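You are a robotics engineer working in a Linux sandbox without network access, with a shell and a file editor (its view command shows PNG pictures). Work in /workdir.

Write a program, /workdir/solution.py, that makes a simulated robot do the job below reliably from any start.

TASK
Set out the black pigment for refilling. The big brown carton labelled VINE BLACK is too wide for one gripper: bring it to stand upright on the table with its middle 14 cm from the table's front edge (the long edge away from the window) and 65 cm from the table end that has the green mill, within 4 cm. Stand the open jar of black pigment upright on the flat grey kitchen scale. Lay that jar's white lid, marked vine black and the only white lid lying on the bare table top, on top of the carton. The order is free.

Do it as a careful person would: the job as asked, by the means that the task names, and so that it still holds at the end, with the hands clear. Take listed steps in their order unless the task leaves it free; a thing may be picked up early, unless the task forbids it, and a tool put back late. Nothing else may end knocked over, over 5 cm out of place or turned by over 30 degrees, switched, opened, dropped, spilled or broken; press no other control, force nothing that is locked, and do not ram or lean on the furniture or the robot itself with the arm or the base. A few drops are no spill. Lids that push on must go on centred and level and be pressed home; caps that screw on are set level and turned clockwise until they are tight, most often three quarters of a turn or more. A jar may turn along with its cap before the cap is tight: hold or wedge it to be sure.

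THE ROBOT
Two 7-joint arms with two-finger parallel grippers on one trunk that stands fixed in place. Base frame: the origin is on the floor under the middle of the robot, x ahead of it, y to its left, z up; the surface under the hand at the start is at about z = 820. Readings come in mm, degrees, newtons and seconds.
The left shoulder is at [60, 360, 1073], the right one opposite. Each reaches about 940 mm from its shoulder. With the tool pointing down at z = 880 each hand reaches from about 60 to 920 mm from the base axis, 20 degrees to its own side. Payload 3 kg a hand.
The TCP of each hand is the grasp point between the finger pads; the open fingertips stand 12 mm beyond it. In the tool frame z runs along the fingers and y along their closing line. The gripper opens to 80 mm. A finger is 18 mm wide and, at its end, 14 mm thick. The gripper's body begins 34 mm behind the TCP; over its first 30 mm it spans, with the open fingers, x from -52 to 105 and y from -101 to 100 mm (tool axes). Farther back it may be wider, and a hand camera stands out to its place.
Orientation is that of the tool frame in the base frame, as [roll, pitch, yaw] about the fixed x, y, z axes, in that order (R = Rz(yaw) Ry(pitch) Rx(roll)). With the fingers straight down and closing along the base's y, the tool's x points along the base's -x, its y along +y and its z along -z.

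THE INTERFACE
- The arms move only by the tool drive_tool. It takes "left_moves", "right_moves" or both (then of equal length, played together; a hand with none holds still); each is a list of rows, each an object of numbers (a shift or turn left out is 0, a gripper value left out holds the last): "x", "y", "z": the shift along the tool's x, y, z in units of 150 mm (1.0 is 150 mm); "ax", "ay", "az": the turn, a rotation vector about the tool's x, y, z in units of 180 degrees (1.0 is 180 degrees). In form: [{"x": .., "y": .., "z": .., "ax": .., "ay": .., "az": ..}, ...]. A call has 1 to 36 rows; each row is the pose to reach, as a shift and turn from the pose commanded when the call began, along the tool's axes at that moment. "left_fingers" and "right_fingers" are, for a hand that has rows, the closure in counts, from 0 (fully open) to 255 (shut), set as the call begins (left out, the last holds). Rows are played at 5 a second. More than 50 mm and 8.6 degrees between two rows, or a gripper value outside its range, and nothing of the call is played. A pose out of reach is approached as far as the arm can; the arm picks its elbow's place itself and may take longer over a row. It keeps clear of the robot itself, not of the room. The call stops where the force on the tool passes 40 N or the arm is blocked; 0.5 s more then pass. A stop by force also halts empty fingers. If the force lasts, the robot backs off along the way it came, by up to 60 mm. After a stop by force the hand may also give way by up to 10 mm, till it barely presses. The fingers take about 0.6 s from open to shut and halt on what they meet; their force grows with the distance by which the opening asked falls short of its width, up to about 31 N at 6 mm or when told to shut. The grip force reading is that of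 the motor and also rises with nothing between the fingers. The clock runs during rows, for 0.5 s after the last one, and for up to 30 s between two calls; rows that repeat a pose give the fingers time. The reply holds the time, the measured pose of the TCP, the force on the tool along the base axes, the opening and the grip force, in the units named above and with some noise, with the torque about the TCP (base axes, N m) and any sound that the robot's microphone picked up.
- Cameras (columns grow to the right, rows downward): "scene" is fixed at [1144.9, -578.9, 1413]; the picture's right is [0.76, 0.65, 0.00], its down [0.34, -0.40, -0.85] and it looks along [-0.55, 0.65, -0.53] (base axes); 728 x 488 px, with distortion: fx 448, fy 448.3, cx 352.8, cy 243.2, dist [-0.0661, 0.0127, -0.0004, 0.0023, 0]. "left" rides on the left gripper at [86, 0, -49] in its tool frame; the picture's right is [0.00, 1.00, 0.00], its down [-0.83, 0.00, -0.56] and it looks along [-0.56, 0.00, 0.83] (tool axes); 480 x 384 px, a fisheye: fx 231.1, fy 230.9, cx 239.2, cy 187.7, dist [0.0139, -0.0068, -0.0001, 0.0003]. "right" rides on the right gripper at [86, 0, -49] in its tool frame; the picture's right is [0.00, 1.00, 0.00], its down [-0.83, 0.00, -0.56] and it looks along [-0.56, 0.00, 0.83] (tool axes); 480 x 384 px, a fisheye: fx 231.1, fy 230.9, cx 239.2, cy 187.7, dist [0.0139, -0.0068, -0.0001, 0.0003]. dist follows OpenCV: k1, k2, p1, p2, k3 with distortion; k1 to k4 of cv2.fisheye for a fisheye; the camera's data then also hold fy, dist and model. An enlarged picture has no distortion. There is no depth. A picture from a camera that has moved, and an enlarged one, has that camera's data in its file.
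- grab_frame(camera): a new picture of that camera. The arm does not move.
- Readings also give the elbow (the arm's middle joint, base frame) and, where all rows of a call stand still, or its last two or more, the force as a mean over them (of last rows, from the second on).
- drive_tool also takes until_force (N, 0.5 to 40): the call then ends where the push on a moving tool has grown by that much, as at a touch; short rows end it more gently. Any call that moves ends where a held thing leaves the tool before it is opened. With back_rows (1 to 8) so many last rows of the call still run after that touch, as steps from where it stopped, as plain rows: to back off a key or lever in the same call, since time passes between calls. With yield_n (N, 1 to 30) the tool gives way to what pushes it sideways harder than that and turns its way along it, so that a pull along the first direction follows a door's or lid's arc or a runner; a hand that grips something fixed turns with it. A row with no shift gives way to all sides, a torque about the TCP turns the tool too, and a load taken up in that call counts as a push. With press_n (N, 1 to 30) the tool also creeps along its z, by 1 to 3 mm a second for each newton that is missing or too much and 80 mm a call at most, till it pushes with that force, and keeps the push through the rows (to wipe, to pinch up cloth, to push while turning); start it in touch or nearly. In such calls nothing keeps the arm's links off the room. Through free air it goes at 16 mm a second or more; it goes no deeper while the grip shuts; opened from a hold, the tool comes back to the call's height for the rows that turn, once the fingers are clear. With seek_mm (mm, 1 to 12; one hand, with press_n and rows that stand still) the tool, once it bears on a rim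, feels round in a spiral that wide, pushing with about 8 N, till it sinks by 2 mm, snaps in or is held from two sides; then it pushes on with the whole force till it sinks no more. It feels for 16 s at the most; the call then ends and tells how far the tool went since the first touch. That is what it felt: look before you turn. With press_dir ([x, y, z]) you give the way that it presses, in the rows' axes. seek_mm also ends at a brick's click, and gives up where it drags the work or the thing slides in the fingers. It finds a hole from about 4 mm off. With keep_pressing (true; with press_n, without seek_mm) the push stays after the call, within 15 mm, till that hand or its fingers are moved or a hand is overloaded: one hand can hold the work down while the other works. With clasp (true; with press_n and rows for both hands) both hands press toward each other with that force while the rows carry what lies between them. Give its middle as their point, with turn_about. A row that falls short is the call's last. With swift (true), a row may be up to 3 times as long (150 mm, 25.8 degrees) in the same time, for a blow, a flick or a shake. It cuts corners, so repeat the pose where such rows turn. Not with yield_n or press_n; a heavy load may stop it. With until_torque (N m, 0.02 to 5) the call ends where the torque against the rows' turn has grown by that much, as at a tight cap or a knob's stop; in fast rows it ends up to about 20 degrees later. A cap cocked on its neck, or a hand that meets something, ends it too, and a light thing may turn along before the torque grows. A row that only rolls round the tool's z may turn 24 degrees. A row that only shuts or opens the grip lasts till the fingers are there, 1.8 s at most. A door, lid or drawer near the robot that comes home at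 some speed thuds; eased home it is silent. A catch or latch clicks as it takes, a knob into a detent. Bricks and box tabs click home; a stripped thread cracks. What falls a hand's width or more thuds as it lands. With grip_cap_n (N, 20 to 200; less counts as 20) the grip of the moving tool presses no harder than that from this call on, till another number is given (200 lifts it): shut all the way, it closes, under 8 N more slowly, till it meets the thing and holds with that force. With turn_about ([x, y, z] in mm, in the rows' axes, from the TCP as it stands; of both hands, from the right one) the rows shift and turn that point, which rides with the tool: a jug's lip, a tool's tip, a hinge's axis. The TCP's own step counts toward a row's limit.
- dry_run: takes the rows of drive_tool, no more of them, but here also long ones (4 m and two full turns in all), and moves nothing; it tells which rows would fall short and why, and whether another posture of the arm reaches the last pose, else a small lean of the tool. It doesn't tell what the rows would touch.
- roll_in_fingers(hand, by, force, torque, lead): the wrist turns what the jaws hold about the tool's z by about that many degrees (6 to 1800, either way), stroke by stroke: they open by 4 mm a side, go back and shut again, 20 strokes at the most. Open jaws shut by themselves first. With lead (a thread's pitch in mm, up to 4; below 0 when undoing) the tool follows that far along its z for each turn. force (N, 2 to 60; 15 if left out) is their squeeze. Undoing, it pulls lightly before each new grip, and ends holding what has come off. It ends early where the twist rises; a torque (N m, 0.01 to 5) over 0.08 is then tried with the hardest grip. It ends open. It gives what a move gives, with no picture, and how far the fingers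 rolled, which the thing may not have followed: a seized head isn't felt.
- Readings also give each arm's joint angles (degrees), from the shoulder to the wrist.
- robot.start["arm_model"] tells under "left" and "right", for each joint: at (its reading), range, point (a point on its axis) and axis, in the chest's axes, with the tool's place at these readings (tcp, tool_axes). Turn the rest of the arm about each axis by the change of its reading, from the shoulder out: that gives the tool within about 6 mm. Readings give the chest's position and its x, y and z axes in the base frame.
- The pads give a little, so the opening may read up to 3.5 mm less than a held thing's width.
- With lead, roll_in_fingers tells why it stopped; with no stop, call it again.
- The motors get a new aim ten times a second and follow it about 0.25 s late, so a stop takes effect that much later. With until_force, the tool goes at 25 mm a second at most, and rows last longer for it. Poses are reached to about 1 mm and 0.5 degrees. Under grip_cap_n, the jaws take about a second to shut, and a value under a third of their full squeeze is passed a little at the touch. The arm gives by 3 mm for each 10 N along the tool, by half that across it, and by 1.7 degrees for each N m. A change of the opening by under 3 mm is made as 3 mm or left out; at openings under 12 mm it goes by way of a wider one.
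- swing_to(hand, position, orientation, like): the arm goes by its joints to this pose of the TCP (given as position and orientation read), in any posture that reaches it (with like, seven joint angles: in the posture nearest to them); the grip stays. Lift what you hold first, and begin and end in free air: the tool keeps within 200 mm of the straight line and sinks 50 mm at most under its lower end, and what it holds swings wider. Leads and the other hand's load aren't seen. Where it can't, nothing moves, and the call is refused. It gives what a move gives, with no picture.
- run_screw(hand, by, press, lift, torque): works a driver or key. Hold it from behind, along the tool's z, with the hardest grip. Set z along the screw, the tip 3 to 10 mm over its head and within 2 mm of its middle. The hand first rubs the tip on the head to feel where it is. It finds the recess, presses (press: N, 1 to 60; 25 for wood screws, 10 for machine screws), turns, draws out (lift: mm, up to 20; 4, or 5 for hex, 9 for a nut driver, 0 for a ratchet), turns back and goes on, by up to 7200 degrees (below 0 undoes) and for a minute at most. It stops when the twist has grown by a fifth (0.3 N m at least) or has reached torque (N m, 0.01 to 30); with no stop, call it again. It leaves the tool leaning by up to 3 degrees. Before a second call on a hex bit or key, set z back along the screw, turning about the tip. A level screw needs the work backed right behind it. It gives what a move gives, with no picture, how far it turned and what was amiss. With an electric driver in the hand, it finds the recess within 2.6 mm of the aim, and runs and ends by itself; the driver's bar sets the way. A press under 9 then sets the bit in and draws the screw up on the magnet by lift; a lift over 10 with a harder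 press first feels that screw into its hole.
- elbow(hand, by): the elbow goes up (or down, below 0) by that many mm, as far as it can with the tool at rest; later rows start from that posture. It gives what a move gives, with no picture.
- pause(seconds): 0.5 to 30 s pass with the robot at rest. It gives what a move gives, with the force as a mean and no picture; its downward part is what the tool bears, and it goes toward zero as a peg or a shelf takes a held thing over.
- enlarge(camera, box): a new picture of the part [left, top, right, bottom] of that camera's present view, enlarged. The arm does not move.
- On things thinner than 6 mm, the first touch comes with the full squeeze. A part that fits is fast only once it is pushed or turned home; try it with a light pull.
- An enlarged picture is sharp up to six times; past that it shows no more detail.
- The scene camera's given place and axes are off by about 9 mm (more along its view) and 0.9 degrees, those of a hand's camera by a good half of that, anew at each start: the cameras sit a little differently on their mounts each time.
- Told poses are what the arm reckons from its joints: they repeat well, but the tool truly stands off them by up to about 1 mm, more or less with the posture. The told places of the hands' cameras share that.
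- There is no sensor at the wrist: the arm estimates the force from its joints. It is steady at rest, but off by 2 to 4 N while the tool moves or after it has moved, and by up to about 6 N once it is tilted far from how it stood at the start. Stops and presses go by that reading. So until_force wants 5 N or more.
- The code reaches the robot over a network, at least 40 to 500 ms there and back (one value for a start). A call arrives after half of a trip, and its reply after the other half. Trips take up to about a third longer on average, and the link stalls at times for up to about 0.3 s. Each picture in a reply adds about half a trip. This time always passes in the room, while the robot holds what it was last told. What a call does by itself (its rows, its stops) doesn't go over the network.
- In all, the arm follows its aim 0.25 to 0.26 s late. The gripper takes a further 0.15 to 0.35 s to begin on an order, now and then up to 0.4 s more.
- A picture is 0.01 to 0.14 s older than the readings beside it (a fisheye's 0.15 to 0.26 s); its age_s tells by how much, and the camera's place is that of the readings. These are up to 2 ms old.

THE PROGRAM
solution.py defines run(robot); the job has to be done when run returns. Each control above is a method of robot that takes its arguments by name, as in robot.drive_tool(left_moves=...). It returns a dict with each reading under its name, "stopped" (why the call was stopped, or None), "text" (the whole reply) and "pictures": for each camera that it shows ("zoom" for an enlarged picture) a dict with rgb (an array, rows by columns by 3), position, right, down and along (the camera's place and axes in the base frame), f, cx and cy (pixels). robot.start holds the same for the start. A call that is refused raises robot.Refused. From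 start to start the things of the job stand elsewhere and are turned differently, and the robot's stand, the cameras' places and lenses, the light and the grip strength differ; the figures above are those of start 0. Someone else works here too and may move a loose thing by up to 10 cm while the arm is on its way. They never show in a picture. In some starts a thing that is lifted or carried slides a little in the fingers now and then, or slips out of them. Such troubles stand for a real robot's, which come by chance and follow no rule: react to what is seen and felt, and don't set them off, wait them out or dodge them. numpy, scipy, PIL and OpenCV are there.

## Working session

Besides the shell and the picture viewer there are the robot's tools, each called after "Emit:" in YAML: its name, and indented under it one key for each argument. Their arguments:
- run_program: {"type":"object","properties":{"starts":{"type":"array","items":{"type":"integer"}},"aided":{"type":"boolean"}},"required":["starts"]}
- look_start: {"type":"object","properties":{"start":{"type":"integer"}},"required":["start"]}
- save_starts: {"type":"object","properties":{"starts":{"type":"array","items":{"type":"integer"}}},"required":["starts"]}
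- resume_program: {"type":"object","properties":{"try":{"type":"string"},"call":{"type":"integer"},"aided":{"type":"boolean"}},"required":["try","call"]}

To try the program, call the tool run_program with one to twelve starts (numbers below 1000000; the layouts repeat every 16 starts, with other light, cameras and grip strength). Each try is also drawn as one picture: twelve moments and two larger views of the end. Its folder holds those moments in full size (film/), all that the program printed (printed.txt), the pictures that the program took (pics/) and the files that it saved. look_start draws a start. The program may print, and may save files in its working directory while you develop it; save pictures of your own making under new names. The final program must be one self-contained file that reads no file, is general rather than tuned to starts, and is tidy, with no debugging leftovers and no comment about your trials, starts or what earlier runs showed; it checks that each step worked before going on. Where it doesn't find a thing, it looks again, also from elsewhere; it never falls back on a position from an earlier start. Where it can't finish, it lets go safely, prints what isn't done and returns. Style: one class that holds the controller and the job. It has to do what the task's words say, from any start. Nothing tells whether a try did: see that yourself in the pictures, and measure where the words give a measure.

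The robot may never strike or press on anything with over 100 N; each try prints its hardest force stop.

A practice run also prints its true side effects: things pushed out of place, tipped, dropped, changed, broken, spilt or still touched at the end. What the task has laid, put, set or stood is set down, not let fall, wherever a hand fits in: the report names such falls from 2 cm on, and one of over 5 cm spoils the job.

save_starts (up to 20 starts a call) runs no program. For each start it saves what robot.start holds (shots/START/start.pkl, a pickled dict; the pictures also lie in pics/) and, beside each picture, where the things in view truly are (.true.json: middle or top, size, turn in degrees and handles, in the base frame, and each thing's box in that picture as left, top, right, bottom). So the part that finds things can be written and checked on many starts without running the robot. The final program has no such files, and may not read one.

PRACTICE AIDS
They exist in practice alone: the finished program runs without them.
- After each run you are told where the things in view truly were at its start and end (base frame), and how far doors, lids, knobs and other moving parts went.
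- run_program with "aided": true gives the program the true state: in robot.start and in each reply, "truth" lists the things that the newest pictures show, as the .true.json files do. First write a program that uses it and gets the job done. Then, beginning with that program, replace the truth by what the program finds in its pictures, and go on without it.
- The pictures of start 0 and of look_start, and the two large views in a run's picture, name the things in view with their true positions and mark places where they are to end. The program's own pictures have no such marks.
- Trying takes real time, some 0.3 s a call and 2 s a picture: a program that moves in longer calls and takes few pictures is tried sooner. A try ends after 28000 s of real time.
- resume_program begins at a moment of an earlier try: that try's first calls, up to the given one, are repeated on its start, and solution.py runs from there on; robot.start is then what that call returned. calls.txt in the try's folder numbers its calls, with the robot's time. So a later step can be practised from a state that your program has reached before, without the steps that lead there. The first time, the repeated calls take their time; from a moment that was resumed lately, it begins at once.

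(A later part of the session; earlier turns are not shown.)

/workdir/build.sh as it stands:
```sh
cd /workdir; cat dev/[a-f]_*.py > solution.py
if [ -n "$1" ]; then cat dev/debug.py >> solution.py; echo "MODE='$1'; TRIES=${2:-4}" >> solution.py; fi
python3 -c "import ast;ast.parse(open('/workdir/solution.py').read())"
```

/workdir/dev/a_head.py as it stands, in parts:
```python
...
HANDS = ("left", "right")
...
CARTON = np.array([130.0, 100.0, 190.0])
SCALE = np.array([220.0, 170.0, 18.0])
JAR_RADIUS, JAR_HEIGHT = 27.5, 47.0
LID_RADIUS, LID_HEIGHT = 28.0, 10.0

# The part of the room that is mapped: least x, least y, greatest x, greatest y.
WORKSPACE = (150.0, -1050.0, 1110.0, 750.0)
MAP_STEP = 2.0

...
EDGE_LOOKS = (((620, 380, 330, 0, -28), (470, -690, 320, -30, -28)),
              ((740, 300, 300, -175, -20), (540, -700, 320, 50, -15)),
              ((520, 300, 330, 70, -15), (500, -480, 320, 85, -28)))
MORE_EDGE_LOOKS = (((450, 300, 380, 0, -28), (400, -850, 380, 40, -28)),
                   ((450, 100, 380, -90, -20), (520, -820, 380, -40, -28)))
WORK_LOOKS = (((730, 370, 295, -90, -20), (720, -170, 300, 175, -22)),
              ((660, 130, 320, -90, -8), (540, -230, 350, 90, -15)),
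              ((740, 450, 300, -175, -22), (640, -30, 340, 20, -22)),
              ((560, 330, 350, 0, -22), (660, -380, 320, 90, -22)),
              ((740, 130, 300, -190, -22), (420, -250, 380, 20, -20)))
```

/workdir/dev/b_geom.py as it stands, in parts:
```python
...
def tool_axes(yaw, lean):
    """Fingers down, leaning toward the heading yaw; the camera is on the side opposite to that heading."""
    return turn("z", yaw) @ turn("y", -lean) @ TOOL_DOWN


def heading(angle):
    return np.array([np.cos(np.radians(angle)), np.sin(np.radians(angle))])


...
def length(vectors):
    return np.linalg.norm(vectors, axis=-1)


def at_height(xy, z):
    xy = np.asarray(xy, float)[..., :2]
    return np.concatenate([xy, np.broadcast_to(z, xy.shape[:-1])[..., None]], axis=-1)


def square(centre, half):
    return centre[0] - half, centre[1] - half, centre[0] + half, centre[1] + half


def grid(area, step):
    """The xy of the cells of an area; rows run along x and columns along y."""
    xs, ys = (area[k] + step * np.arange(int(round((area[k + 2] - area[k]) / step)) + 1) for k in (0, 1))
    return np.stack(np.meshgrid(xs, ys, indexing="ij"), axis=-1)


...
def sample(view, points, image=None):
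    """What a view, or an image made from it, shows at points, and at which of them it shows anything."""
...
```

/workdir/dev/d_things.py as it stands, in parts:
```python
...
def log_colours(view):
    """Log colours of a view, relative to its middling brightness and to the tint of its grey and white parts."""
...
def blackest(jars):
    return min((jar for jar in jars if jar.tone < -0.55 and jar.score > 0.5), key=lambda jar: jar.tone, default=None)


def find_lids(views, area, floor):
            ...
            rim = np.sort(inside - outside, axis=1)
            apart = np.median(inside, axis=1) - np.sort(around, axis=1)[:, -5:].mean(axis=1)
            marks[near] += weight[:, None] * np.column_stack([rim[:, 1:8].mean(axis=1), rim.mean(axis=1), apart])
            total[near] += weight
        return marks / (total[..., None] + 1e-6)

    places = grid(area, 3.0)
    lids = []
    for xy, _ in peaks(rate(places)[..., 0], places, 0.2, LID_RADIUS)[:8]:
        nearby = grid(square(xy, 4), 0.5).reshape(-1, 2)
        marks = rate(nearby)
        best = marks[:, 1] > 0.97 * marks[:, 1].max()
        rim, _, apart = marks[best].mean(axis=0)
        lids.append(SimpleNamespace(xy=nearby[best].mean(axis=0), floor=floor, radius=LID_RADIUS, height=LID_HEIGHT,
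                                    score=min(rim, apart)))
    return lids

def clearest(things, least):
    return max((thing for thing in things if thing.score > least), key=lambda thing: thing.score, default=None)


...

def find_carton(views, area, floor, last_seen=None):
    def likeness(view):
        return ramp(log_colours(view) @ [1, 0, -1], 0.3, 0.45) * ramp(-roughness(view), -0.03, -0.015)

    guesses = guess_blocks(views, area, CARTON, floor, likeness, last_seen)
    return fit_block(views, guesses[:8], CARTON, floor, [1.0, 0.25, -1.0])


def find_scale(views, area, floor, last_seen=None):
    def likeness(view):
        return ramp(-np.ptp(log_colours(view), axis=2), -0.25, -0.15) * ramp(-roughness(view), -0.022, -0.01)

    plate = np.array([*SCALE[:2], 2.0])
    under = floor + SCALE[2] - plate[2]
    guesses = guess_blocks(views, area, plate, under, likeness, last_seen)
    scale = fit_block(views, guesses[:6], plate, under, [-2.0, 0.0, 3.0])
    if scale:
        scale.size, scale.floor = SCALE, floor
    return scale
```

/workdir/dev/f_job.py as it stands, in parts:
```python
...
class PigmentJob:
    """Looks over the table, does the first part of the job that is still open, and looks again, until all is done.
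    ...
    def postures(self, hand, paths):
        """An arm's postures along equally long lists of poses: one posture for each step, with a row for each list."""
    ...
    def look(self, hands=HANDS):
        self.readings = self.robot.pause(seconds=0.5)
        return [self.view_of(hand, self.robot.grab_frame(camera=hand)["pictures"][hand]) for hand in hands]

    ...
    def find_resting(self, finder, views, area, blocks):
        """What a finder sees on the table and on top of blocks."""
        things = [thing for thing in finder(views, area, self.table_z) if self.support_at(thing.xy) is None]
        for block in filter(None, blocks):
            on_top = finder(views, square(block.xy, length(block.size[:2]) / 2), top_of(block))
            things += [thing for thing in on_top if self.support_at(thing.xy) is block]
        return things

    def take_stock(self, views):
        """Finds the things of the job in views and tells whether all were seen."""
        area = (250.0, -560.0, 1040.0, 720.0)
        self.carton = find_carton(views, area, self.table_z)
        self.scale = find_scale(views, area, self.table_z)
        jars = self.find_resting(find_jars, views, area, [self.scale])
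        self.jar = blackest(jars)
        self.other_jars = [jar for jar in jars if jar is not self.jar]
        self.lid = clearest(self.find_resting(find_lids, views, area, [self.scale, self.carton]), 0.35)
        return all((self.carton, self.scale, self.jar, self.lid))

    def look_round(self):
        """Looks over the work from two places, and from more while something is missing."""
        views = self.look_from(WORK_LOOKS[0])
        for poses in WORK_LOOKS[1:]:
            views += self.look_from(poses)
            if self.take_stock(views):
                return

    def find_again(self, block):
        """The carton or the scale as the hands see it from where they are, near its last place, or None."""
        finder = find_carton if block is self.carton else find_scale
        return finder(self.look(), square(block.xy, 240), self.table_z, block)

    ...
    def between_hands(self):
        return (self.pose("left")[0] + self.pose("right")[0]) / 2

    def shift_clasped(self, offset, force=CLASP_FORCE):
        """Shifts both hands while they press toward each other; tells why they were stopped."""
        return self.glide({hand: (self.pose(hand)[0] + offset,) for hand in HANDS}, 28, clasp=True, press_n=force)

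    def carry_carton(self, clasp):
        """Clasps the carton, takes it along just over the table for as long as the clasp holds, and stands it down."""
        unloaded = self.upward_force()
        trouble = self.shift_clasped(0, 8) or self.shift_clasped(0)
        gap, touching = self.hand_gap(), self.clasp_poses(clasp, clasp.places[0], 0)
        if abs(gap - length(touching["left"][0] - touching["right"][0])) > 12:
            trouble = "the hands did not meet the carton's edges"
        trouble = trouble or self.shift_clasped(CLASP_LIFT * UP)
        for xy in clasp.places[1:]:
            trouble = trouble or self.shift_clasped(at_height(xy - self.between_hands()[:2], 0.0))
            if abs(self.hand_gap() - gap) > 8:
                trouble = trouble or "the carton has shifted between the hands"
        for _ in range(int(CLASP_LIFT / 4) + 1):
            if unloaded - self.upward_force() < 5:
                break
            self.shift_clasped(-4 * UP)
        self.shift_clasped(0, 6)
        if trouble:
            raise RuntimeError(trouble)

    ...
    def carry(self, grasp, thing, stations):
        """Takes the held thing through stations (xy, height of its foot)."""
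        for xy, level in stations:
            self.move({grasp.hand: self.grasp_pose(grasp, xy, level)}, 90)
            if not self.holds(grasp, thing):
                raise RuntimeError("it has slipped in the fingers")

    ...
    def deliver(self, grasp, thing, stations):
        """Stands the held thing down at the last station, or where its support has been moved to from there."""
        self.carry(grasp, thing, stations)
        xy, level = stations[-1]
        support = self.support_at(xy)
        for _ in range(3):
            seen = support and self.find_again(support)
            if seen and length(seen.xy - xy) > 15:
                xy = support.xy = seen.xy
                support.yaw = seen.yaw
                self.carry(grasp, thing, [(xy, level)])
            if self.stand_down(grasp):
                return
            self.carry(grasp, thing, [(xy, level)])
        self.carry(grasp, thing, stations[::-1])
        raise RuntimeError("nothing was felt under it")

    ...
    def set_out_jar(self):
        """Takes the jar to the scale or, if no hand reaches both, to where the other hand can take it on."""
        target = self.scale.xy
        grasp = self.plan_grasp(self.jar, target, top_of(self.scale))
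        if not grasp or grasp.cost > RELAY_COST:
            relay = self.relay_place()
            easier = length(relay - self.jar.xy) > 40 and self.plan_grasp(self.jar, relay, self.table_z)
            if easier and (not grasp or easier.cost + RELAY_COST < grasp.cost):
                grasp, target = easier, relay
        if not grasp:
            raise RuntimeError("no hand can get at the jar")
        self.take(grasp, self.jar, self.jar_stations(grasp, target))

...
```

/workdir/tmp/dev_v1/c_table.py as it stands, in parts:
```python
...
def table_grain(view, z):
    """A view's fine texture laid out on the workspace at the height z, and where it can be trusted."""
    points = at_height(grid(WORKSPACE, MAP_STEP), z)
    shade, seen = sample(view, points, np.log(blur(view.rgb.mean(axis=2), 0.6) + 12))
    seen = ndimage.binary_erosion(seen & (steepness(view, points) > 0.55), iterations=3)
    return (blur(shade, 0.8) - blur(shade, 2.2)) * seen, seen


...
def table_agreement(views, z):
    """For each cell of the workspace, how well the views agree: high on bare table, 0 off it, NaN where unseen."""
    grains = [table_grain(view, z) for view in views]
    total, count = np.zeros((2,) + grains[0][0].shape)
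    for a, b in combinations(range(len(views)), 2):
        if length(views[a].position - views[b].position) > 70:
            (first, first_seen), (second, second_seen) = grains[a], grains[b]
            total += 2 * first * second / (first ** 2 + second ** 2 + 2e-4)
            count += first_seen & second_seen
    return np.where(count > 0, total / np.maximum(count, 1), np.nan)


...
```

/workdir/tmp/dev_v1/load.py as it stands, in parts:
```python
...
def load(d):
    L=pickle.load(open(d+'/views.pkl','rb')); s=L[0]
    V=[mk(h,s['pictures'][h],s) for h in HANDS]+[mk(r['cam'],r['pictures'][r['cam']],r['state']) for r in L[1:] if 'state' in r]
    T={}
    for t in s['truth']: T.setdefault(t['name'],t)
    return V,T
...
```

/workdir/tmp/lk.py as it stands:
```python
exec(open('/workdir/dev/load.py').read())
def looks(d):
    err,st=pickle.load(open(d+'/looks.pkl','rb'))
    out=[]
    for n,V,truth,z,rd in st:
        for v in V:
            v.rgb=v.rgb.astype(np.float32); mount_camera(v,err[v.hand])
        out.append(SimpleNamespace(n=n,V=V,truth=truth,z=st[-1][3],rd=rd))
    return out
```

View /workdir/tmp/m.png

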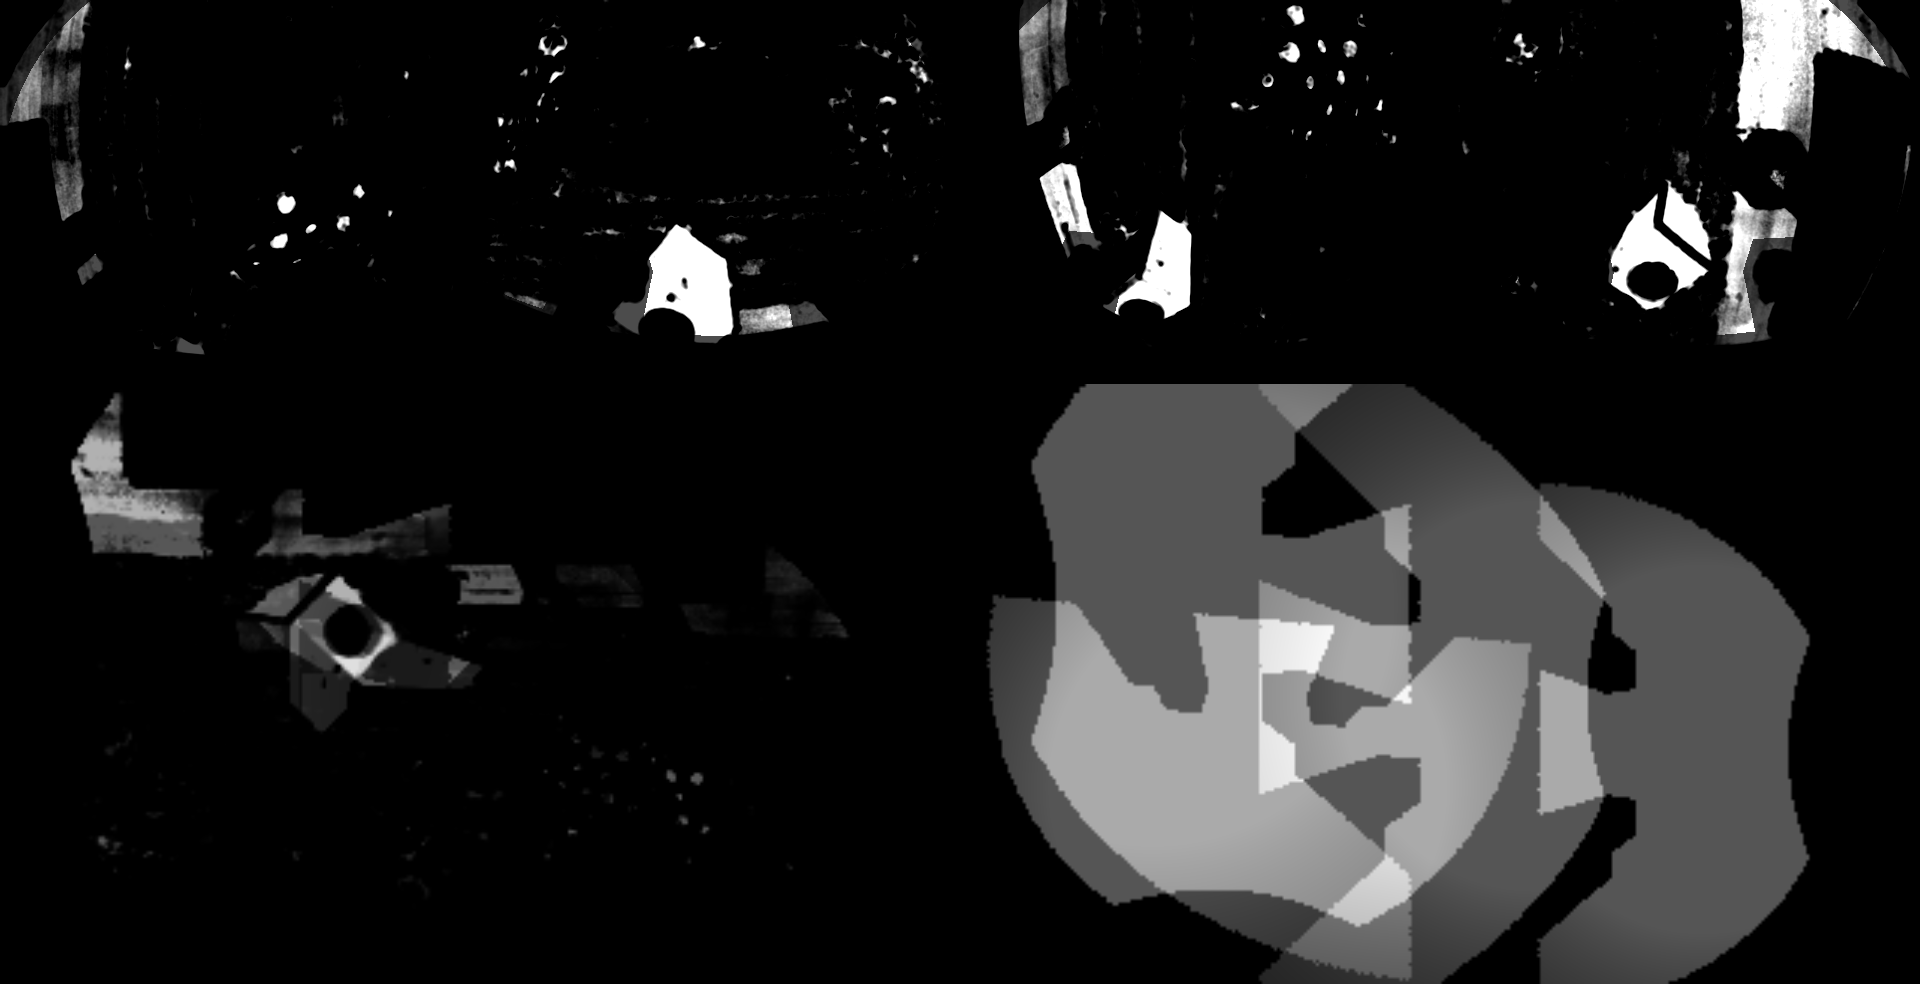

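```bash
cd /workdir; python3 - <<'EOF'
p='dev/f_job.py'; s=open(p).read()
old=s[s.index("    def take_stock"):s.index("    def look_round")]
new='''    def on_table(self, area):
        """An area without the part of it that lies before the table, where the floor has the carton's colour."""
        if not self.corner:
            return area
        front = self.corner.xy[0] - np.tan(np.radians(self.corner.yaw)) * (np.array(area[1::2]) - self.corner.xy[1])
        return (max(area[0], front.min()), *area[1:])

    def take_stock(self, views):
        """Finds the things of the job in views and tells whether all were seen."""
        area = self.on_table(WORK_AREA)
        self.carton = find_carton(views, area, self.table_z, self.carton)
        self.scale = find_scale(views, area, self.table_z, self.scale)
        jars = self.find_resting(find_jars, views, area, [self.scale])
        self.jar = blackest(jars)
        self.other_jars = [jar for jar in jars if jar is not self.jar]
        lids = self.find_resting(find_lids, views, area, [self.scale, self.carton])
        self.lid = clearest([lid for lid in lids if lid.floor > self.table_z], 0.2) or clearest(lids, 0.35)
        return all((self.carton, self.scale, self.jar, self.lid))

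'''
s=s.replace(old,new)
s=s.replace("return finder(self.look(), square(block.xy, 240), self.table_z, block)","return finder(self.look(), self.on_table(square(block.xy, 240)), self.table_z, block)")
s=s.replace('''        self.shift_clasped(0, 6)
''','''        self.shift_clasped(0, 6)
        self.carton.xy = self.between_hands()[:2]
''')
s=s.replace('''            if seen and length(seen.xy - xy) > 15:
                xy = support.xy = seen.xy
                support.yaw = seen.yaw
                self.carry(grasp, thing, [(xy, level)])
''','''            if seen and length(seen.xy - support.xy) > 15:
                xy = xy + seen.xy - support.xy
                support.xy, support.yaw = seen.xy, seen.yaw
                self.carry(grasp, thing, [(xy, level)])
''')
s=s.replace("        target = self.scale.xy\n","        target = self.scale.pan\n")
open(p,'w').write(s)

p='dev/a_head.py'; s=open(p).read()
s=s.replace('''# The part of the room that is mapped: least x, least y, greatest x, greatest y.
WORKSPACE = (150.0, -1050.0, 1110.0, 750.0)
''','''# Areas are given as least x, least y, greatest x, greatest y.
MAP_AREA = (150.0, -1050.0, 1110.0, 750.0)
WORK_AREA = (250.0, -560.0, 1040.0, 720.0)
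''')
s=s.replace("SCALE = np.array([220.0, 170.0, 18.0])\n","SCALE = np.array([220.0, 170.0, 18.0])\nDISPLAY_OFFSET, PAN_OFFSET = 89.0, -18.0\n")
open(p,'w').write(s)
p='dev/c_table.py'; s=open(p).read(); s=s.replace("WORKSPACE","MAP_AREA").replace("on the workspace","on the map").replace("of the workspace","of the map"); open(p,'w').write(s)

p='dev/d_things.py'; s=open(p).read()
s=s.replace("places, 0.2, LID_RADIUS)[:8]","places, 0.15, LID_RADIUS)[:8]")
s=s.replace('''        scale.size, scale.floor = SCALE, floor
''','''        ends = at_height([grid(square(scale.xy + side * DISPLAY_OFFSET * heading(scale.yaw), 18), 3)
                          for side in (1, -1)], floor + SCALE[2])
        greens, seen = (np.array(part) for part in zip(*(sample(view, ends, log_colours(view) @ [-1, 2, -1])
                                                         for view in views)))
        first, second = (greens * seen).sum(axis=(0, 2, 3)) / (seen.sum(axis=(0, 2, 3)) + 1)
        scale.pan = scale.xy + np.sign(first - second) * PAN_OFFSET * heading(scale.yaw)
        scale.size, scale.floor = SCALE, floor
''')
s=s.replace('''def find_scale(views, area, floor, last_seen=None):
''','''def find_scale(views, area, floor, last_seen):
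    """The scale, smooth and grey; the middle of its pan lies away from the end with the greenish display."""
''')
s=s.replace('''def find_carton(views, area, floor, last_seen=None):
''','''def find_carton(views, area, floor, last_seen):
    """The carton, smooth and brown."""
''')
open(p,'w').write(s)
EOF
cat > tmp/t14.py <<'EOF'
exec(open('/workdir/tmp/lk.py').read())
st=pickle.load(open('shots/0/start.pkl','rb'))
class R: start=st
job=PigmentJob(R)
def chk(hand,p):
    x,y,h,yaw,lean=p
    po=job.postures(hand,[[(np.array([x,y,820.+h]),tool_axes(yaw,lean))]])[0]
    print(hand,p,po.spare,po.joints[0].round(), 'wrist',po.points[0,5].round())
for looks_ in (EDGE_LOOKS,MORE_EDGE_LOOKS,WORK_LOOKS):
    for pair in looks_:
        for h,p in zip(HANDS,pair): chk(h,p)
for d in ('runs/013_start0','runs/013_start9'):
    L=looks(d); z=L[0].z
    P=[l for l in L if len(l.V)==2]
    for a,b in zip(P,P[1:]):
        if abs(a.rd['left_position'][0]-730)<3 and abs(b.rd['left_position'][0]-660)<3:
            V=a.V+b.V; area=(430,-560,1040,720)
            c=find_carton(V,area,z,None); s=find_scale(V,area,z,None)
            print(a.n,c and (c.xy,c.score), s.xy,s.pan)
EOF
python3 tmp/t14.py
```

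```text
left (620, 380, 330, 0, -28) [40.51] [ -2.  21.  -0.  77.  -1. 111.  -2.] wrist [ 639.  377. 1374.]
right (470, -690, 320, -30, -28) [52.77] [-37.  13.  -0.  89.  -4. 106.  -7.] wrist [ 493. -690. 1364.]
left (740, 300, 300, -175, -20) [42.37] [   6.   12.   -1.  102.   -5.   47. -167.] wrist [ 588.  307. 1285.]
right (540, -700, 320, 50, -15) [64.77] [-30.   6.  -1. 101. -15.  76. -77.] wrist [ 496. -619. 1345.]
left (520, 300, 330, 70, -15) [50.9] [  3. -15.  -1. 123.  14.  77.  68.] wrist [ 451.  348. 1358.]
right (500, -480, 320, 85, -28) [42.9] [ -9. -19.   3. 131. -29.  70. -80.] wrist [ 421. -389. 1330.]
left (450, 300, 380, 0, -28) [64.55] [  7. -11.  -1. 109.   3. 109.   7.] wrist [ 470.  311. 1424.]
right (400, -850, 380, 40, -28) [58.62] [-45.   6.  -1.  95. -28.  82. -82.] wrist [ 410. -728. 1389.]
left (450, 100, 380, -90, -20) [65.47] [ 39.  -9.   1. 109. -15.  93. -49.] wrist [ 384.   84. 1414.]
right (520, -820, 380, -40, -28) [-1.] [-44.  66.  -3.  36.  -0. 159.  -6.] wrist [ 563. -869. 1124.]
left (730, 370, 295, -90, -20) [47.83] [  7.  22.  -3.  84. -19.  77. -81.] wrist [ 643.  312. 1314.]
right (720, -170, 300, 175, -22) [57.68] [  19.   12.   -2.  102.  -11.   46. -151.] wrist [ 568. -199. 1283.]
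left (660, 130, 320, -90, -8) [48.84] [ 24.  17.  -1.  85.  -7.  81. -66.] wrist [ 580.  137. 1350.]
right (540, -230, 350, 90, -15) [60.53] [ 20.  -9.   1. 113. -14.  81. -67.] wrist [ 459. -210. 1379.]
left (740, 450, 300, -175, -22) [25.45] [  -8.   11.    0.  103.    1.   43. -184.] wrist [ 582.  431. 1279.]
right (640, -30, 340, 20, -22) [-1.] [ 28.  52.   3.  36.   2. 128.  11.] wrist [ 659.  -33. 1293.]
left (560, 330, 350, 0, -22) [60.38] [  3.   4.  -0.  96.   1. 102.   3.] wrist [ 556.  334. 1395.]
right (660, -380, 320, 90, -22) [63.74] [  6.   8.  -2. 100. -22.  75. -79.] wrist [ 574. -318. 1338.]
left (740, 130, 300, -190, -22) [40.72] [  20.   17.   -1.   95.   -4.   46. -168.] wrist [ 588.  175. 1280.]
right (420, -250, 380, 20, -20) [56.27] [ 17. -19.   0. 118.  -1. 102.  -3.] wrist [ 408. -250. 1425.]
20 (array([607.3, -27.4]), np.float64(0.9361702127659575)) [ 817.4 -172. ] [ 835.37 -172.95]
55 (array([575.4, -98. ]), np.float64(0.9568965517241379)) [ 818.  -171.3] [ 835.97 -172.37]
87 (array([575.4, -98. ]), np.float64(0.9576271186440678)) [ 818.  -171.3] [ 835.98 -172.22]
118 (array([575.4, -98. ]), np.float64(0.957983193277311)) [ 818.  -171.3] [ 835.98 -172.07]
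164 (array([575.4, -98. ]), np.float64(0.9572649572649573)) [ 818.  -171.3] [ 835.98 -172.1 ]
20 (array([607.4,  66.6]), np.float64(0.9596774193548387)) [ 816.  -172.7] [ 833.98 -173.51]
56 (array([571.3, -96. ]), np.float64(0.9565217391304348)) [ 813.8 -171.3] [ 831.76 -172.53]
88 (array([571.3, -96. ]), np.float64(0.9565217391304348)) [ 813.8 -171.3] [ 831.76 -172.53]
119 (array([571.3, -96.7]), np.float64(0.9565217391304348)) [ 812.5 -170.6] [ 830.46 -171.83]
155 (array([570.7, -96.7]), np.float64(0.9568965517241379)) [ 813.2 -170.6] [ 831.15 -171.95]
```

```bash
cd /workdir; sed -i 's/(520, -820, 380, -40, -28)/(450, -760, 360, -40, -25)/; s/(640, -30, 340, 20, -22)/(560, -90, 340, 20, -18)/' dev/a_head.py; sed -i '/^for d in/,$d' tmp/t14.py; python3 tmp/t14.py | grep -E "450, -760|560, -90"; bash build.sh d 3
```

```text
right (450, -760, 360, -40, -25) [39.4] [-45.  18.  -0.  75.  -2. 111.  -5.] wrist [ 461. -759. 1405.]
right (560, -90, 340, 20, -18) [48.75] [27. 14.  0. 85.  2. 99.  8.] wrist [ 546. -107. 1384.]
```

Emit:
run_program:
  starts: [1,2,3,4,6,11,15]
  aided: true

```text
start 1: the program ran to its end; ended at 375 s after 161 calls; force stops 0; side effects: none; picture: runs/014_start1/film.png
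truly, at the start (base frame, mm): stock carton middle [546.0, 235.0, 915.0], turned 29.0 degrees; table front top [505.0, 200.0, 820.0], turned -90.0 degrees; pigment jar middle [701.0, 248.0, 843.0], turned -35.0 degrees; kitchen scale pan top [783.0, -221.0, 838.0], turned -93.0 degrees; jar lid middle [750.0, -40.0, 825.0], turned -90.0 degrees; kitchen scale tare button middle [676.0, -270.0, 839.0], slid to -0.0 (shut 0.0, open 2.0); kitchen scale middle [765.0, -220.0, 829.0], turned -93.0 degrees; teaspoon middle [760.0, -365.0, 827.0], turned 2.0 degrees; pigment jar middle [752.0, 271.0, 843.0], turned -170.0 degrees; mortar middle [750.0, -500.0, 865.0], turned -90.0 degrees
truly, at the end (base frame, mm): stock carton middle [512.0, -149.0, 915.0], turned 33.0 degrees; table front top [505.0, 200.0, 820.0], turned -90.0 degrees; pigment jar middle [787.0, -222.0, 861.0], turned -71.0 degrees; kitchen scale pan top [783.0, -221.0, 838.0], turned -93.0 degrees; jar lid middle [513.0, -149.0, 1015.0], turned -91.0 degrees; pigment jar middle [710.0, 163.0, 843.0], turned 85.0 degrees; pigment jar middle [748.0, 121.0, 843.0], turned 170.0 degrees; pigment jar middle [744.0, 210.0, 843.0], turned -70.0 degrees; pigment jar middle [780.0, 167.0, 843.0], turned -110.0 degrees; pigment jar middle [788.0, 82.0, 843.0], turned -50.0 degrees; pigment jar middle [821.0, 128.0, 843.0], turned -70.0 degrees; pigment jar middle [797.0, 228.0, 843.0], turned -80.0 degrees; pigment jar middle [752.0, 271.0, 843.0], turned -170.0 degrees; pigment jar middle [835.0, 183.0, 843.0], turned -150.0 degrees; kitchen scale tare button middle [676.0, -270.0, 839.0], slid to -0.0 (shut 0.0, open 2.0); pigment jar middle [852.0, 82.0, 843.0], turned 10.0 degrees
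truly, parts that move: kitchen scale tare button slides from 0 (shut) to 2 (open) mm: -0 at the start, -0 to -0 on the way, -0 at the end; mill crank turns from 0 (shut) to 360 (open) degrees: 0 at the start, 0 to 0 on the way, 0 at the end
Done.

start 2: the program ran to its end; ended at 389 s after 182 calls; force stops 0; side effects: none; picture: runs/014_start2/film.png
truly, at the start (base frame, mm): stock carton middle [555.0, 122.0, 915.0], turned -125.0 degrees; table front top [505.0, 250.0, 820.0], turned -90.0 degrees; pigment jar middle [729.0, 465.0, 843.0], turned 18.0 degrees; kitchen scale pan top [783.0, -171.0, 838.0], turned -93.0 degrees; jar lid middle [750.0, 10.0, 825.0], turned -90.0 degrees; kitchen scale tare button middle [676.0, -221.0, 839.0], slid to -0.0 (shut 0.0, open 2.0); pigment jar middle [710.0, 213.0, 843.0], turned 85.0 degrees; pigment jar middle [744.0, 260.0, 843.0], turned -70.0 degrees; pigment jar middle [752.0, 321.0, 843.0], turned -170.0 degrees
truly, at the end (base frame, mm): stock carton middle [520.0, -99.0, 915.0], turned -125.0 degrees; table front top [505.0, 250.0, 820.0], turned -90.0 degrees; pigment jar middle [783.0, -172.0, 861.0], turned -40.0 degrees; kitchen scale pan top [783.0, -171.0, 838.0], turned -93.0 degrees; jar lid middle [521.0, -100.0, 1015.0], turned -108.0 degrees; pigment jar middle [748.0, 171.0, 843.0], turned 170.0 degrees; pigment jar middle [710.0, 213.0, 843.0], turned 85.0 degrees; pigment jar middle [788.0, 132.0, 843.0], turned -50.0 degrees; pigment jar middle [780.0, 217.0, 843.0], turned -110.0 degrees; pigment jar middle [744.0, 260.0, 843.0], turned -70.0 degrees; pigment jar middle [821.0, 178.0, 843.0], turned -70.0 degrees; kitchen scale tare button middle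 [676.0, -221.0, 839.0], slid to -0.0 (shut 0.0, open 2.0); pigment jar middle [852.0, 131.0, 843.0], turned 10.0 degrees; pigment jar middle [797.0, 278.0, 843.0], turned -80.0 degrees; pigment jar middle [835.0, 233.0, 843.0], turned -150.0 degrees; pigment jar middle [752.0, 321.0, 843.0], turned -170.0 degrees
truly, parts that move: kitchen scale tare button slides from 0 (shut) to 2 (open) mm: -0 at the start, -0 to -0 on the way, -0 at the end; mill crank turns from 0 (shut) to 360 (open) degrees: 0 at the start, 0 to 0 on the way, 0 at the end
Setback with the carton at its place: the carton is not where it was
Done.

start 3: the program ran to its end; ended at 358 s after 159 calls; force stops 0; side effects: none; picture: runs/014_start3/film.png
truly, at the start (base frame, mm): stock carton middle [580.0, 195.0, 915.0], turned 170.0 degrees; table front top [555.0, 250.0, 820.0], turned -90.0 degrees; pigment jar middle [741.0, 458.0, 843.0], turned -163.0 degrees; kitchen scale pan top [833.0, -171.0, 838.0], turned -93.0 degrees; jar lid middle [800.0, 10.0, 825.0], turned -90.0 degrees; pigment jar middle [802.0, 321.0, 843.0], turned -170.0 degrees; pigment jar middle [760.0, 213.0, 843.0], turned 85.0 degrees; pigment jar middle [794.0, 260.0, 843.0], turned -70.0 degrees
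truly, at the end (base frame, mm): stock carton middle [571.0, -95.0, 915.0], turned 171.0 degrees; table front top [555.0, 250.0, 820.0], turned -90.0 degrees; pigment jar middle [833.0, -171.0, 861.0], turned 145.0 degrees; kitchen scale pan top [833.0, -171.0, 838.0], turned -93.0 degrees; jar lid middle [573.0, -94.0, 1015.0], turned -106.0 degrees; pigment jar middle [760.0, 213.0, 843.0], turned 85.0 degrees; pigment jar middle [798.0, 171.0, 843.0], turned 170.0 degrees; pigment jar middle [838.0, 132.0, 843.0], turned -50.0 degrees; pigment jar middle [794.0, 260.0, 843.0], turned -70.0 degrees; pigment jar middle [830.0, 217.0, 843.0], turned -110.0 degrees; pigment jar middle [871.0, 178.0, 843.0], turned -70.0 degrees; kitchen scale tare button middle [726.0, -221.0, 839.0], slid to -0.0 (shut 0.0, open 2.0); pigment jar middle [802.0, 321.0, 843.0], turned -170.0 degrees; pigment jar middle [847.0, 278.0, 843.0], turned -80.0 degrees; pigment jar middle [902.0, 131.0, 843.0], turned 10.0 degrees; pigment jar middle [885.0, 233.0, 843.0], turned -150.0 degrees
truly, parts that move: kitchen scale tare button slides from 0 (shut) to 2 (open) mm: -0 at the start, -0 to -0 on the way, -0 at the end
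Done.

start 4: the program ran to its end; ended at 323 s after 159 calls; force stops 0; side effects: none; picture: runs/014_start4/film.png
truly, at the start (base frame, mm): stock carton middle [520.0, 218.0, 915.0], turned -91.0 degrees; table front top [505.0, 250.0, 820.0], turned -90.0 degrees; pigment jar middle [877.0, 426.0, 843.0], turned 104.0 degrees; kitchen scale pan top [783.0, -171.0, 838.0], turned -93.0 degrees; jar lid middle [750.0, 10.0, 825.0], turned -90.0 degrees; kitchen scale tare button middle [676.0, -221.0, 839.0], slid to -0.0 (shut 0.0, open 2.0); pigment jar middle [710.0, 213.0, 843.0], turned 85.0 degrees; pigment jar middle [744.0, 260.0, 843.0], turned -70.0 degrees
truly, at the end (base frame, mm): stock carton middle [515.0, -96.0, 915.0], turned -89.0 degrees; table front top [505.0, 250.0, 820.0], turned -90.0 degrees; pigment jar middle [780.0, -171.0, 861.0], turned 61.0 degrees; kitchen scale pan top [783.0, -171.0, 838.0], turned -93.0 degrees; jar lid middle [515.0, -96.0, 1015.0], turned -108.0 degrees; pigment jar middle [710.0, 213.0, 843.0], turned 85.0 degrees; pigment jar middle [748.0, 171.0, 843.0], turned 170.0 degrees; pigment jar middle [788.0, 132.0, 843.0], turned -50.0 degrees; pigment jar middle [780.0, 217.0, 843.0], turned -110.0 degrees; pigment jar middle [744.0, 260.0, 843.0], turned -70.0 degrees; pigment jar middle [821.0, 178.0, 843.0], turned -70.0 degrees; pigment jar middle [852.0, 131.0, 843.0], turned 10.0 degrees; kitchen scale tare button middle [676.0, -221.0, 839.0], slid to -0.0 (shut 0.0, open 2.0); pigment jar middle [797.0, 278.0, 843.0], turned -80.0 degrees; pigment jar middle [835.0, 233.0, 843.0], turned -150.0 degrees; pigment jar middle [752.0, 321.0, 843.0], turned -170.0 degrees
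truly, parts that move: kitchen scale tare button slides from 0 (shut) to 2 (open) mm: -0 at the start, -0 to -0 on the way, -0 at the end; mill crank turns from 0 (shut) to 360 (open) degrees: 0 at the start, 0 to 0 on the way, 0 at the end
Done.

start 6: the program ran to its end; ended at 327 s after 160 calls; force stops 0; side effects: none; picture: runs/014_start6/film.png
truly, at the start (base frame, mm): stock carton middle [569.0, 288.0, 915.0], turned -130.0 degrees; table front top [505.0, 250.0, 820.0], turned -90.0 degrees; pigment jar middle [799.0, 452.0, 843.0], turned 161.0 degrees; kitchen scale pan top [783.0, -171.0, 838.0], turned -93.0 degrees; jar lid middle [750.0, 10.0, 825.0], turned -90.0 degrees; kitchen scale tare button middle [676.0, -220.0, 839.0], slid to -0.0 (shut 0.0, open 2.0); kitchen scale middle [765.0, -170.0, 829.0], turned -93.0 degrees; teaspoon middle [760.0, -315.0, 827.0], turned 2.0 degrees
truly, at the end (base frame, mm): stock carton middle [521.0, -100.0, 915.0], turned -133.0 degrees; table front top [505.0, 250.0, 820.0], turned -90.0 degrees; pigment jar middle [782.0, -172.0, 861.0], turned 114.0 degrees; kitchen scale pan top [783.0, -171.0, 838.0], turned -93.0 degrees; jar lid middle [521.0, -101.0, 1015.0], turned -108.0 degrees; pigment jar middle [748.0, 171.0, 843.0], turned 170.0 degrees; pigment jar middle [710.0, 213.0, 843.0], turned 85.0 degrees; pigment jar middle [788.0, 132.0, 843.0], turned -50.0 degrees; pigment jar middle [780.0, 217.0, 843.0], turned -110.0 degrees; pigment jar middle [744.0, 260.0, 843.0], turned -70.0 degrees; pigment jar middle [821.0, 178.0, 843.0], turned -70.0 degrees; pigment jar middle [852.0, 132.0, 843.0], turned 10.0 degrees; kitchen scale tare button middle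 [676.0, -220.0, 839.0], slid to -0.0 (shut 0.0, open 2.0); pigment jar middle [797.0, 278.0, 843.0], turned -80.0 degrees; pigment jar middle [835.0, 233.0, 843.0], turned -150.0 degrees; pigment jar middle [752.0, 321.0, 843.0], turned -170.0 degrees
truly, parts that move: kitchen scale tare button slides from 0 (shut) to 2 (open) mm: -0 at the start, -0 to -0 on the way, -0 at the end; mill crank turns from 0 (shut) to 360 (open) degrees: 0 at the start, 0 to 0 on the way, 0 at the end
Done.

start 11: the program ran to its end; ended at 336 s after 167 calls; force stops 0; side effects: none; picture: runs/014_start11/film.png
truly, at the start (base frame, mm): stock carton middle [589.0, 308.0, 915.0], turned 102.0 degrees; table front top [555.0, 300.0, 820.0], turned -90.0 degrees; pigment jar middle [770.0, 464.0, 843.0], turned -16.0 degrees; kitchen scale pan top [833.0, -121.0, 838.0], turned -93.0 degrees; jar lid middle [800.0, 60.0, 825.0], turned -90.0 degrees; kitchen scale tare button middle [726.0, -171.0, 839.0], slid to -0.0 (shut 0.0, open 2.0); kitchen scale middle [815.0, -120.0, 829.0], turned -93.0 degrees; teaspoon middle [810.0, -265.0, 827.0], turned 2.0 degrees; mortar middle [800.0, -400.0, 865.0], turned -90.0 degrees
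truly, at the end (base frame, mm): stock carton middle [574.0, -35.0, 915.0], turned 109.0 degrees; table front top [555.0, 300.0, 820.0], turned -90.0 degrees; pigment jar middle [718.0, 149.0, 843.0], turned -50.0 degrees; kitchen scale pan top [833.0, -121.0, 838.0], turned -93.0 degrees; jar lid middle [576.0, -35.0, 1015.0], turned -105.0 degrees; pigment jar middle [798.0, 221.0, 843.0], turned 170.0 degrees; pigment jar middle [760.0, 263.0, 843.0], turned 85.0 degrees; pigment jar middle [838.0, 182.0, 843.0], turned -50.0 degrees; pigment jar middle [830.0, 267.0, 843.0], turned -110.0 degrees; pigment jar middle [794.0, 310.0, 843.0], turned -70.0 degrees; pigment jar middle [871.0, 228.0, 843.0], turned -70.0 degrees; kitchen scale tare button middle [726.0, -171.0, 839.0], slid to -0.0 (shut 0.0, open 2.0); pigment jar middle [902.0, 181.0, 843.0], turned 10.0 degrees; pigment jar middle [885.0, 283.0, 843.0], turned -150.0 degrees; pigment jar middle [847.0, 328.0, 843.0], turned -80.0 degrees; pigment jar middle [802.0, 371.0, 843.0], turned -170.0 degrees
truly, parts that move: kitchen scale tare button slides from 0 (shut) to 2 (open) mm: -0 at the start, -0 to -0 on the way, -0 at the end; mill crank turns from 0 (shut) to 360 (open) degrees: 0 at the start, 0 to 0 on the way, 0 at the end
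Setback with the jar on the scale: the arm would fall short
Setback with the jar on the scale: a hand fell short of its pose
Not done: the jar on the scale

start 15: the program ran to its end; ended at 363 s after 160 calls; force stops 0; side effects: none; picture: runs/014_start15/film.png
truly, at the start (base frame, mm): stock carton middle [560.0, 174.0, 915.0], turned 25.0 degrees; table front top [505.0, 250.0, 820.0], turned -90.0 degrees; pigment jar middle [674.0, 364.0, 843.0], turned 1.0 degrees; kitchen scale pan top [783.0, -171.0, 838.0], turned -93.0 degrees; jar lid middle [750.0, 10.0, 825.0], turned -90.0 degrees; kitchen scale tare button middle [676.0, -221.0, 839.0], slid to -0.0 (shut 0.0, open 2.0); pigment jar middle [710.0, 213.0, 843.0], turned 85.0 degrees; pigment jar middle [752.0, 321.0, 843.0], turned -170.0 degrees; pigment jar middle [744.0, 260.0, 843.0], turned -70.0 degrees; kitchen scale middle [765.0, -170.0, 829.0], turned -93.0 degrees; pigment jar middle [797.0, 278.0, 843.0], turned -80.0 degrees; pigment jar middle [780.0, 217.0, 843.0], turned -110.0 degrees; pigment jar middle [748.0, 171.0, 843.0], turned 170.0 degrees; pigment jar middle [808.0, 336.0, 843.0], turned 170.0 degrees; teaspoon middle [760.0, -315.0, 827.0], turned 2.0 degrees; pigment jar middle [835.0, 233.0, 843.0], turned -150.0 degrees
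truly, at the end (base frame, mm): stock carton middle [511.0, -103.0, 915.0], turned 27.0 degrees; table front top [505.0, 250.0, 820.0], turned -90.0 degrees; pigment jar middle [787.0, -170.0, 861.0], turned -40.0 degrees; kitchen scale pan top [783.0, -171.0, 838.0], turned -93.0 degrees; jar lid middle [507.0, -101.0, 1015.0], turned -109.0 degrees; pigment jar middle [710.0, 213.0, 843.0], turned 85.0 degrees; pigment jar middle [748.0, 171.0, 843.0], turned 170.0 degrees; pigment jar middle [788.0, 132.0, 843.0], turned -50.0 degrees; pigment jar middle [780.0, 217.0, 843.0], turned -110.0 degrees; pigment jar middle [744.0, 260.0, 843.0], turned -70.0 degrees; pigment jar middle [821.0, 178.0, 843.0], turned -70.0 degrees; kitchen scale tare button middle [676.0, -221.0, 839.0], slid to -0.0 (shut 0.0, open 2.0); pigment jar middle [852.0, 131.0, 843.0], turned 10.0 degrees; pigment jar middle [797.0, 278.0, 843.0], turned -80.0 degrees; pigment jar middle [835.0, 233.0, 843.0], turned -150.0 degrees; pigment jar middle [752.0, 321.0, 843.0], turned -170.0 degrees
truly, parts that move: kitchen scale tare button slides from 0 (shut) to 2 (open) mm: -0 at the start, -0 to -0 on the way, -0 at the end; mill crank turns from 0 (shut) to 360 (open) degrees: 0 at the start, 0 to 0 on the way, 0 at the end
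Done.
```

```bash
cd /workdir; grep -E "STOCK|CLASP" runs/014_start11/log.txt | cut -c1-230 | head -3; awk '/^GRASP/{n++} n>=2' runs/014_start11/log.txt | cut -c1-300
```

```text
STOCK 12 goal [573.8, -38.8] | carton [589.8, 308.7] z820 s0.97 y-77.8 | scale [819.8, -119.4] z820 s0.90 y-2.6 | jar [770.0, 464.0] z820 s1.30 tone-1.16 | lid [801.2, 60.9] z820 s0.88 | others 23 9.1s
CLASP -78 135 16 76 [[589.8, 308.7], [584.4, 192.9], [579.1, 77.1], [573.8, -38.8]]
STOCK 4 goal [573.8, -38.8] | carton [576.2, -34.2] z820 s0.96 y-70.9 | scale [817.2, -120.6] z820 s0.90 y-2.0 | jar [770.0, 464.0] z820 s1.45 tone-1.23 | lid [801.4, 61.0] z820 s0.91 | others 23 3.9s
GRASP to [836.5, -119.6] None 0.0s
GRASP to [605.0, 195.0] {'hand': 'left', 'twist': 320.0, 'lean': 0.0, 'opening': 80.0, 'cost': 0.8, 'height': 26.0} 0.5s
  #94 t205 swing R [479.7, -440.2, 1180.1] dq [2, 0, -1, 0, 0, 0, 1] 
  #95 t206 swing L [752.8, 464.0, 1109.5] dq [0, 0, 0, 0, 0, 0, 0] 
  #96 dry every row is in reach
  #97 t210 n12  L[769.6, 462.3, 951.7] F[-1, 0, 0] w80.0 
  SEE find_jars ['[770.0, 466.0] z820 s1.38 tone-1.29']
  #100 t214 n8  L[771.3, 464.7, 895.8] F[-2, 0, 1] w80.0 
  SEE find_jars ['[770.0, 466.5] z820 s1.42 tone-1.25']
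  #103 t217 n7  L[769.3, 465.9, 883.8] F[-1, 0, 1] w80.0 
  #104 t220 n14 l_force=7 L[770.0, 466.3, 846.9] F[-3, 0, 2] w80.0 
  #105 t222 n6 fingers=255 L[769.9, 466.2, 846.8] F[-3, 0, 2] w50.6  jar [771, 465, 844] y-17 t0
  #106 t224 n6  L[770.1, 466.3, 860.6] F[0, 1, -2] w50.6  jar [771, 465, 857] y-17 t0
  #107 t227 n12  L[692.1, 385.8, 861.6] F[-1, 0, -1] w50.6  jar [693, 385, 858] y-22 t0
  #108 t231 n17  L[605.1, 195.2, 860.0] F[-2, 1, -1] w50.6  jar [606, 194, 857] y-42 t1
  #109 t234 n14 l_force=6 L[605.2, 195.0, 847.1] F[-1, 0, 2] w50.6 STOP stopped in row 10 (left hand): the force on the tool changed by as much as was asked; the commanded pose now lies on the row's lin jar [606, 194, 844] y-42 t1
  #110 t235 n7 l_force=6 L[605.4, 194.9, 847.1] F[-1, 0, 2] w50.6 STOP stopped in row 4 (left hand): the force on the tool changed by as much as was asked; the commanded pose now lies on the row's line
  #111 t237 n6 fingers=0 L[605.4, 194.9, 847.1] F[-1, 0, 2] w79.5  jar [606, 194, 843] y-41 t0
  #112 t240 n12  L[604.8, 195.9, 969.9] F[-2, 0, 0] w79.5 
  #113 t243 n10  L[605.7, 194.9, 1109.9] F[-1, 0, 0] w79.5 
  #114 t245 swing L [729.9, 370.4, 1114.5] dq [-1, 0, 1, 0, 0, 0, 0] 
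  #115 t247 swing R [719.7, -170.9, 1120.7] dq [-1, 0, 1, 0, -1, 0, 1] 
  #119 t250 swing L [659.6, 128.9, 1141.1] dq [-1, 0, 2, 0, -1, 0, 0] 
  #120 t254 swing R [539.8, -229.9, 1169.9] dq [1, 0, 0, 0, 0, 0, 0] 
STOCK 4 goal [573.8, -38.8] | carton [576.2, -34.2] z820 s0.96 y-70.6 | scale [817.4, -119.1] z820 s0.90 y-1.5 | jar [607.5, 194.5] z820 s1.30 tone-1.01 | lid [577.3, -32.4] z1010 s0.62 | others 23 4.0s
GRASP to [835.3, -119.6] {'hand': 'right', 'twist': 40.0, 'lean': 8.0, 'opening': 80.0, 'cost': 2.1, 'height': 26.0} 0.5s
  #124 t262 swing L [480.5, 439.3, 1180.6] dq [2, 0, -2, 0, -1, 0, 1] 
  #125 t264 swing R [552.0, 139.1, 1108.8] dq [-2, 0, 2, 0, -1, 0, 1] 
  #126 dry right hand would fall short: row 5 (row 5: the arm is stretched; short by 19.0 mm and 1.0 degrees; another posture of the arm reaches the last pose)
PRINT Setback with the jar on the scale: the arm would fall short
  #127 t267 swing L [729.6, 371.0, 1115.1] dq [-1, 0, 1, 0, 0, 0, 0] 
  #128 t270 swing R [720.1, -170.6, 1120.4] dq [-4, 0, 4, 0, -1, 0, 1] 
  #132 t273 swing L [659.3, 129.4, 1140.9] dq [-1, 0, 1, 0, -1, 0, 1] 
  #133 t276 swing R [540.0, -230.2, 1169.7] dq [-2, 0, 2, 0, 0, 0, 0] 
STOCK 4 goal [573.8, -38.8] | carton [576.2, -34.2] z820 s0.96 y-70.2 | scale [817.5, -119.6] z820 s0.90 y-1.4 | jar [608.0, 194.5] z820 s1.29 tone-0.97 | lid [577.1, -32.6] z1010 s0.63 | others 23 3.6s
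GRASP to [835.4, -120.0] {'hand': 'right', 'twist': 190.0, 'lean': -8.0, 'opening': 80.0, 'cost': 3.7, 'height': 26.0} 0.4s
  #137 t285 swing L [480.3, 439.4, 1180.1] dq [2, 0, -1, 0, 0, 0, 0] 
  #138 t289 swing R [551.8, 138.2, 1109.9] dq [-3, 0, 4, 0, -2, 0, 1] 
  #139 dry every row is in reach
  #140 t292 n13  R[607.7, 195.0, 951.0] F[0, 1, 2] w80.0 
  SEE find_jars ['[609.0, 195.0] z820 s1.33 tone-1.13']
  #143 t296 n8  R[608.0, 194.5, 896.2] F[-2, 1, 1] w80.0 
  SEE find_jars ['[609.0, 194.5] z820 s1.44 tone-1.05']
  #146 t299 n7  R[608.7, 194.1, 883.7] F[-1, 0, 0] w80.0 
  #147 t302 n14 l_force=7 R[608.6, 194.7, 846.6] F[-2, -1, 0] w80.0 
  #148 t305 n6 fingers=255 R[608.5, 194.9, 846.5] F[-3, 1, 0] w52.0  jar [607, 193, 844] y-42 t0
  #149 t307 n6  R[608.5, 194.7, 860.3] F[0, 0, -2] w52.0  jar [607, 193, 858] y-42 t0
  #150 t309 n9  R[668.6, 188.9, 861.5] F[-1, -1, 0] w52.0  jar [667, 187, 859] y-45 t0
  #151 t312 n9  R[719.0, 150.9, 860.9] F[-1, -1, -1] w52.0  jar [718, 149, 858] y-49 t0
  #152 t313 n13  R[719.0, 150.9, 861.0] F[-1, -1, -1] w52.0 
  #153 t316 n14 l_force=6 R[719.1, 150.6, 846.3] F[0, 0, 1] w51.8 STOP stopped in row 12 (right hand): the force on the tool changed by as much as was asked; the commanded pose now lies on the row's li jar [718, 149, 844] y-49 t0
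  #154 t317 n6 l_force=6 R[719.4, 150.7, 846.3] F[-1, 1, 1] w51.8 STOP stopped in row 3 (right hand): the force on the tool changed by as much as was asked; the commanded pose now lies on the row's lin
  #155 t319 n6 fingers=0 R[719.4, 150.7, 846.3] F[-1, 1, 0] w80.0  jar [718, 149, 843] y-50 t0
  #156 t321 n12  R[717.5, 149.9, 941.8] F[0, 1, -1] w80.0 
  #157 t324 n13  R[613.1, 68.9, 1109.2] F[-2, 0, 1] w80.0 
PRINT Setback with the jar on the scale: a hand fell short of its pose
  #158 t327 swing L [730.4, 370.1, 1114.7] dq [-1, 0, 1, 0, 0, 0, 0] 
  #159 t330 swing R [720.1, -169.3, 1119.9] dq [1, 0, -1, 0, 0, 0, 0] 
  #163 t332 swing L [659.3, 129.8, 1140.3] dq [-1, 0, 2, 0, -1, 0, 1] 
  #164 t335 swing R [540.0, -229.6, 1170.1] dq [3, 0, -3, 0, -1, 0, 1] 
STOCK 4 goal [573.8, -38.8] | carton [576.2, -34.2] z820 s0.96 y-70.7 | scale [817.6, -119.4] z820 s0.90 y-1.7 | jar [718.5, 150.0] z820 s1.34 tone-1.22 | lid [577.3, -32.6] z1010 s0.61 | others 23 4.2s
PRINT Not done: the jar on the scale
real 487
```

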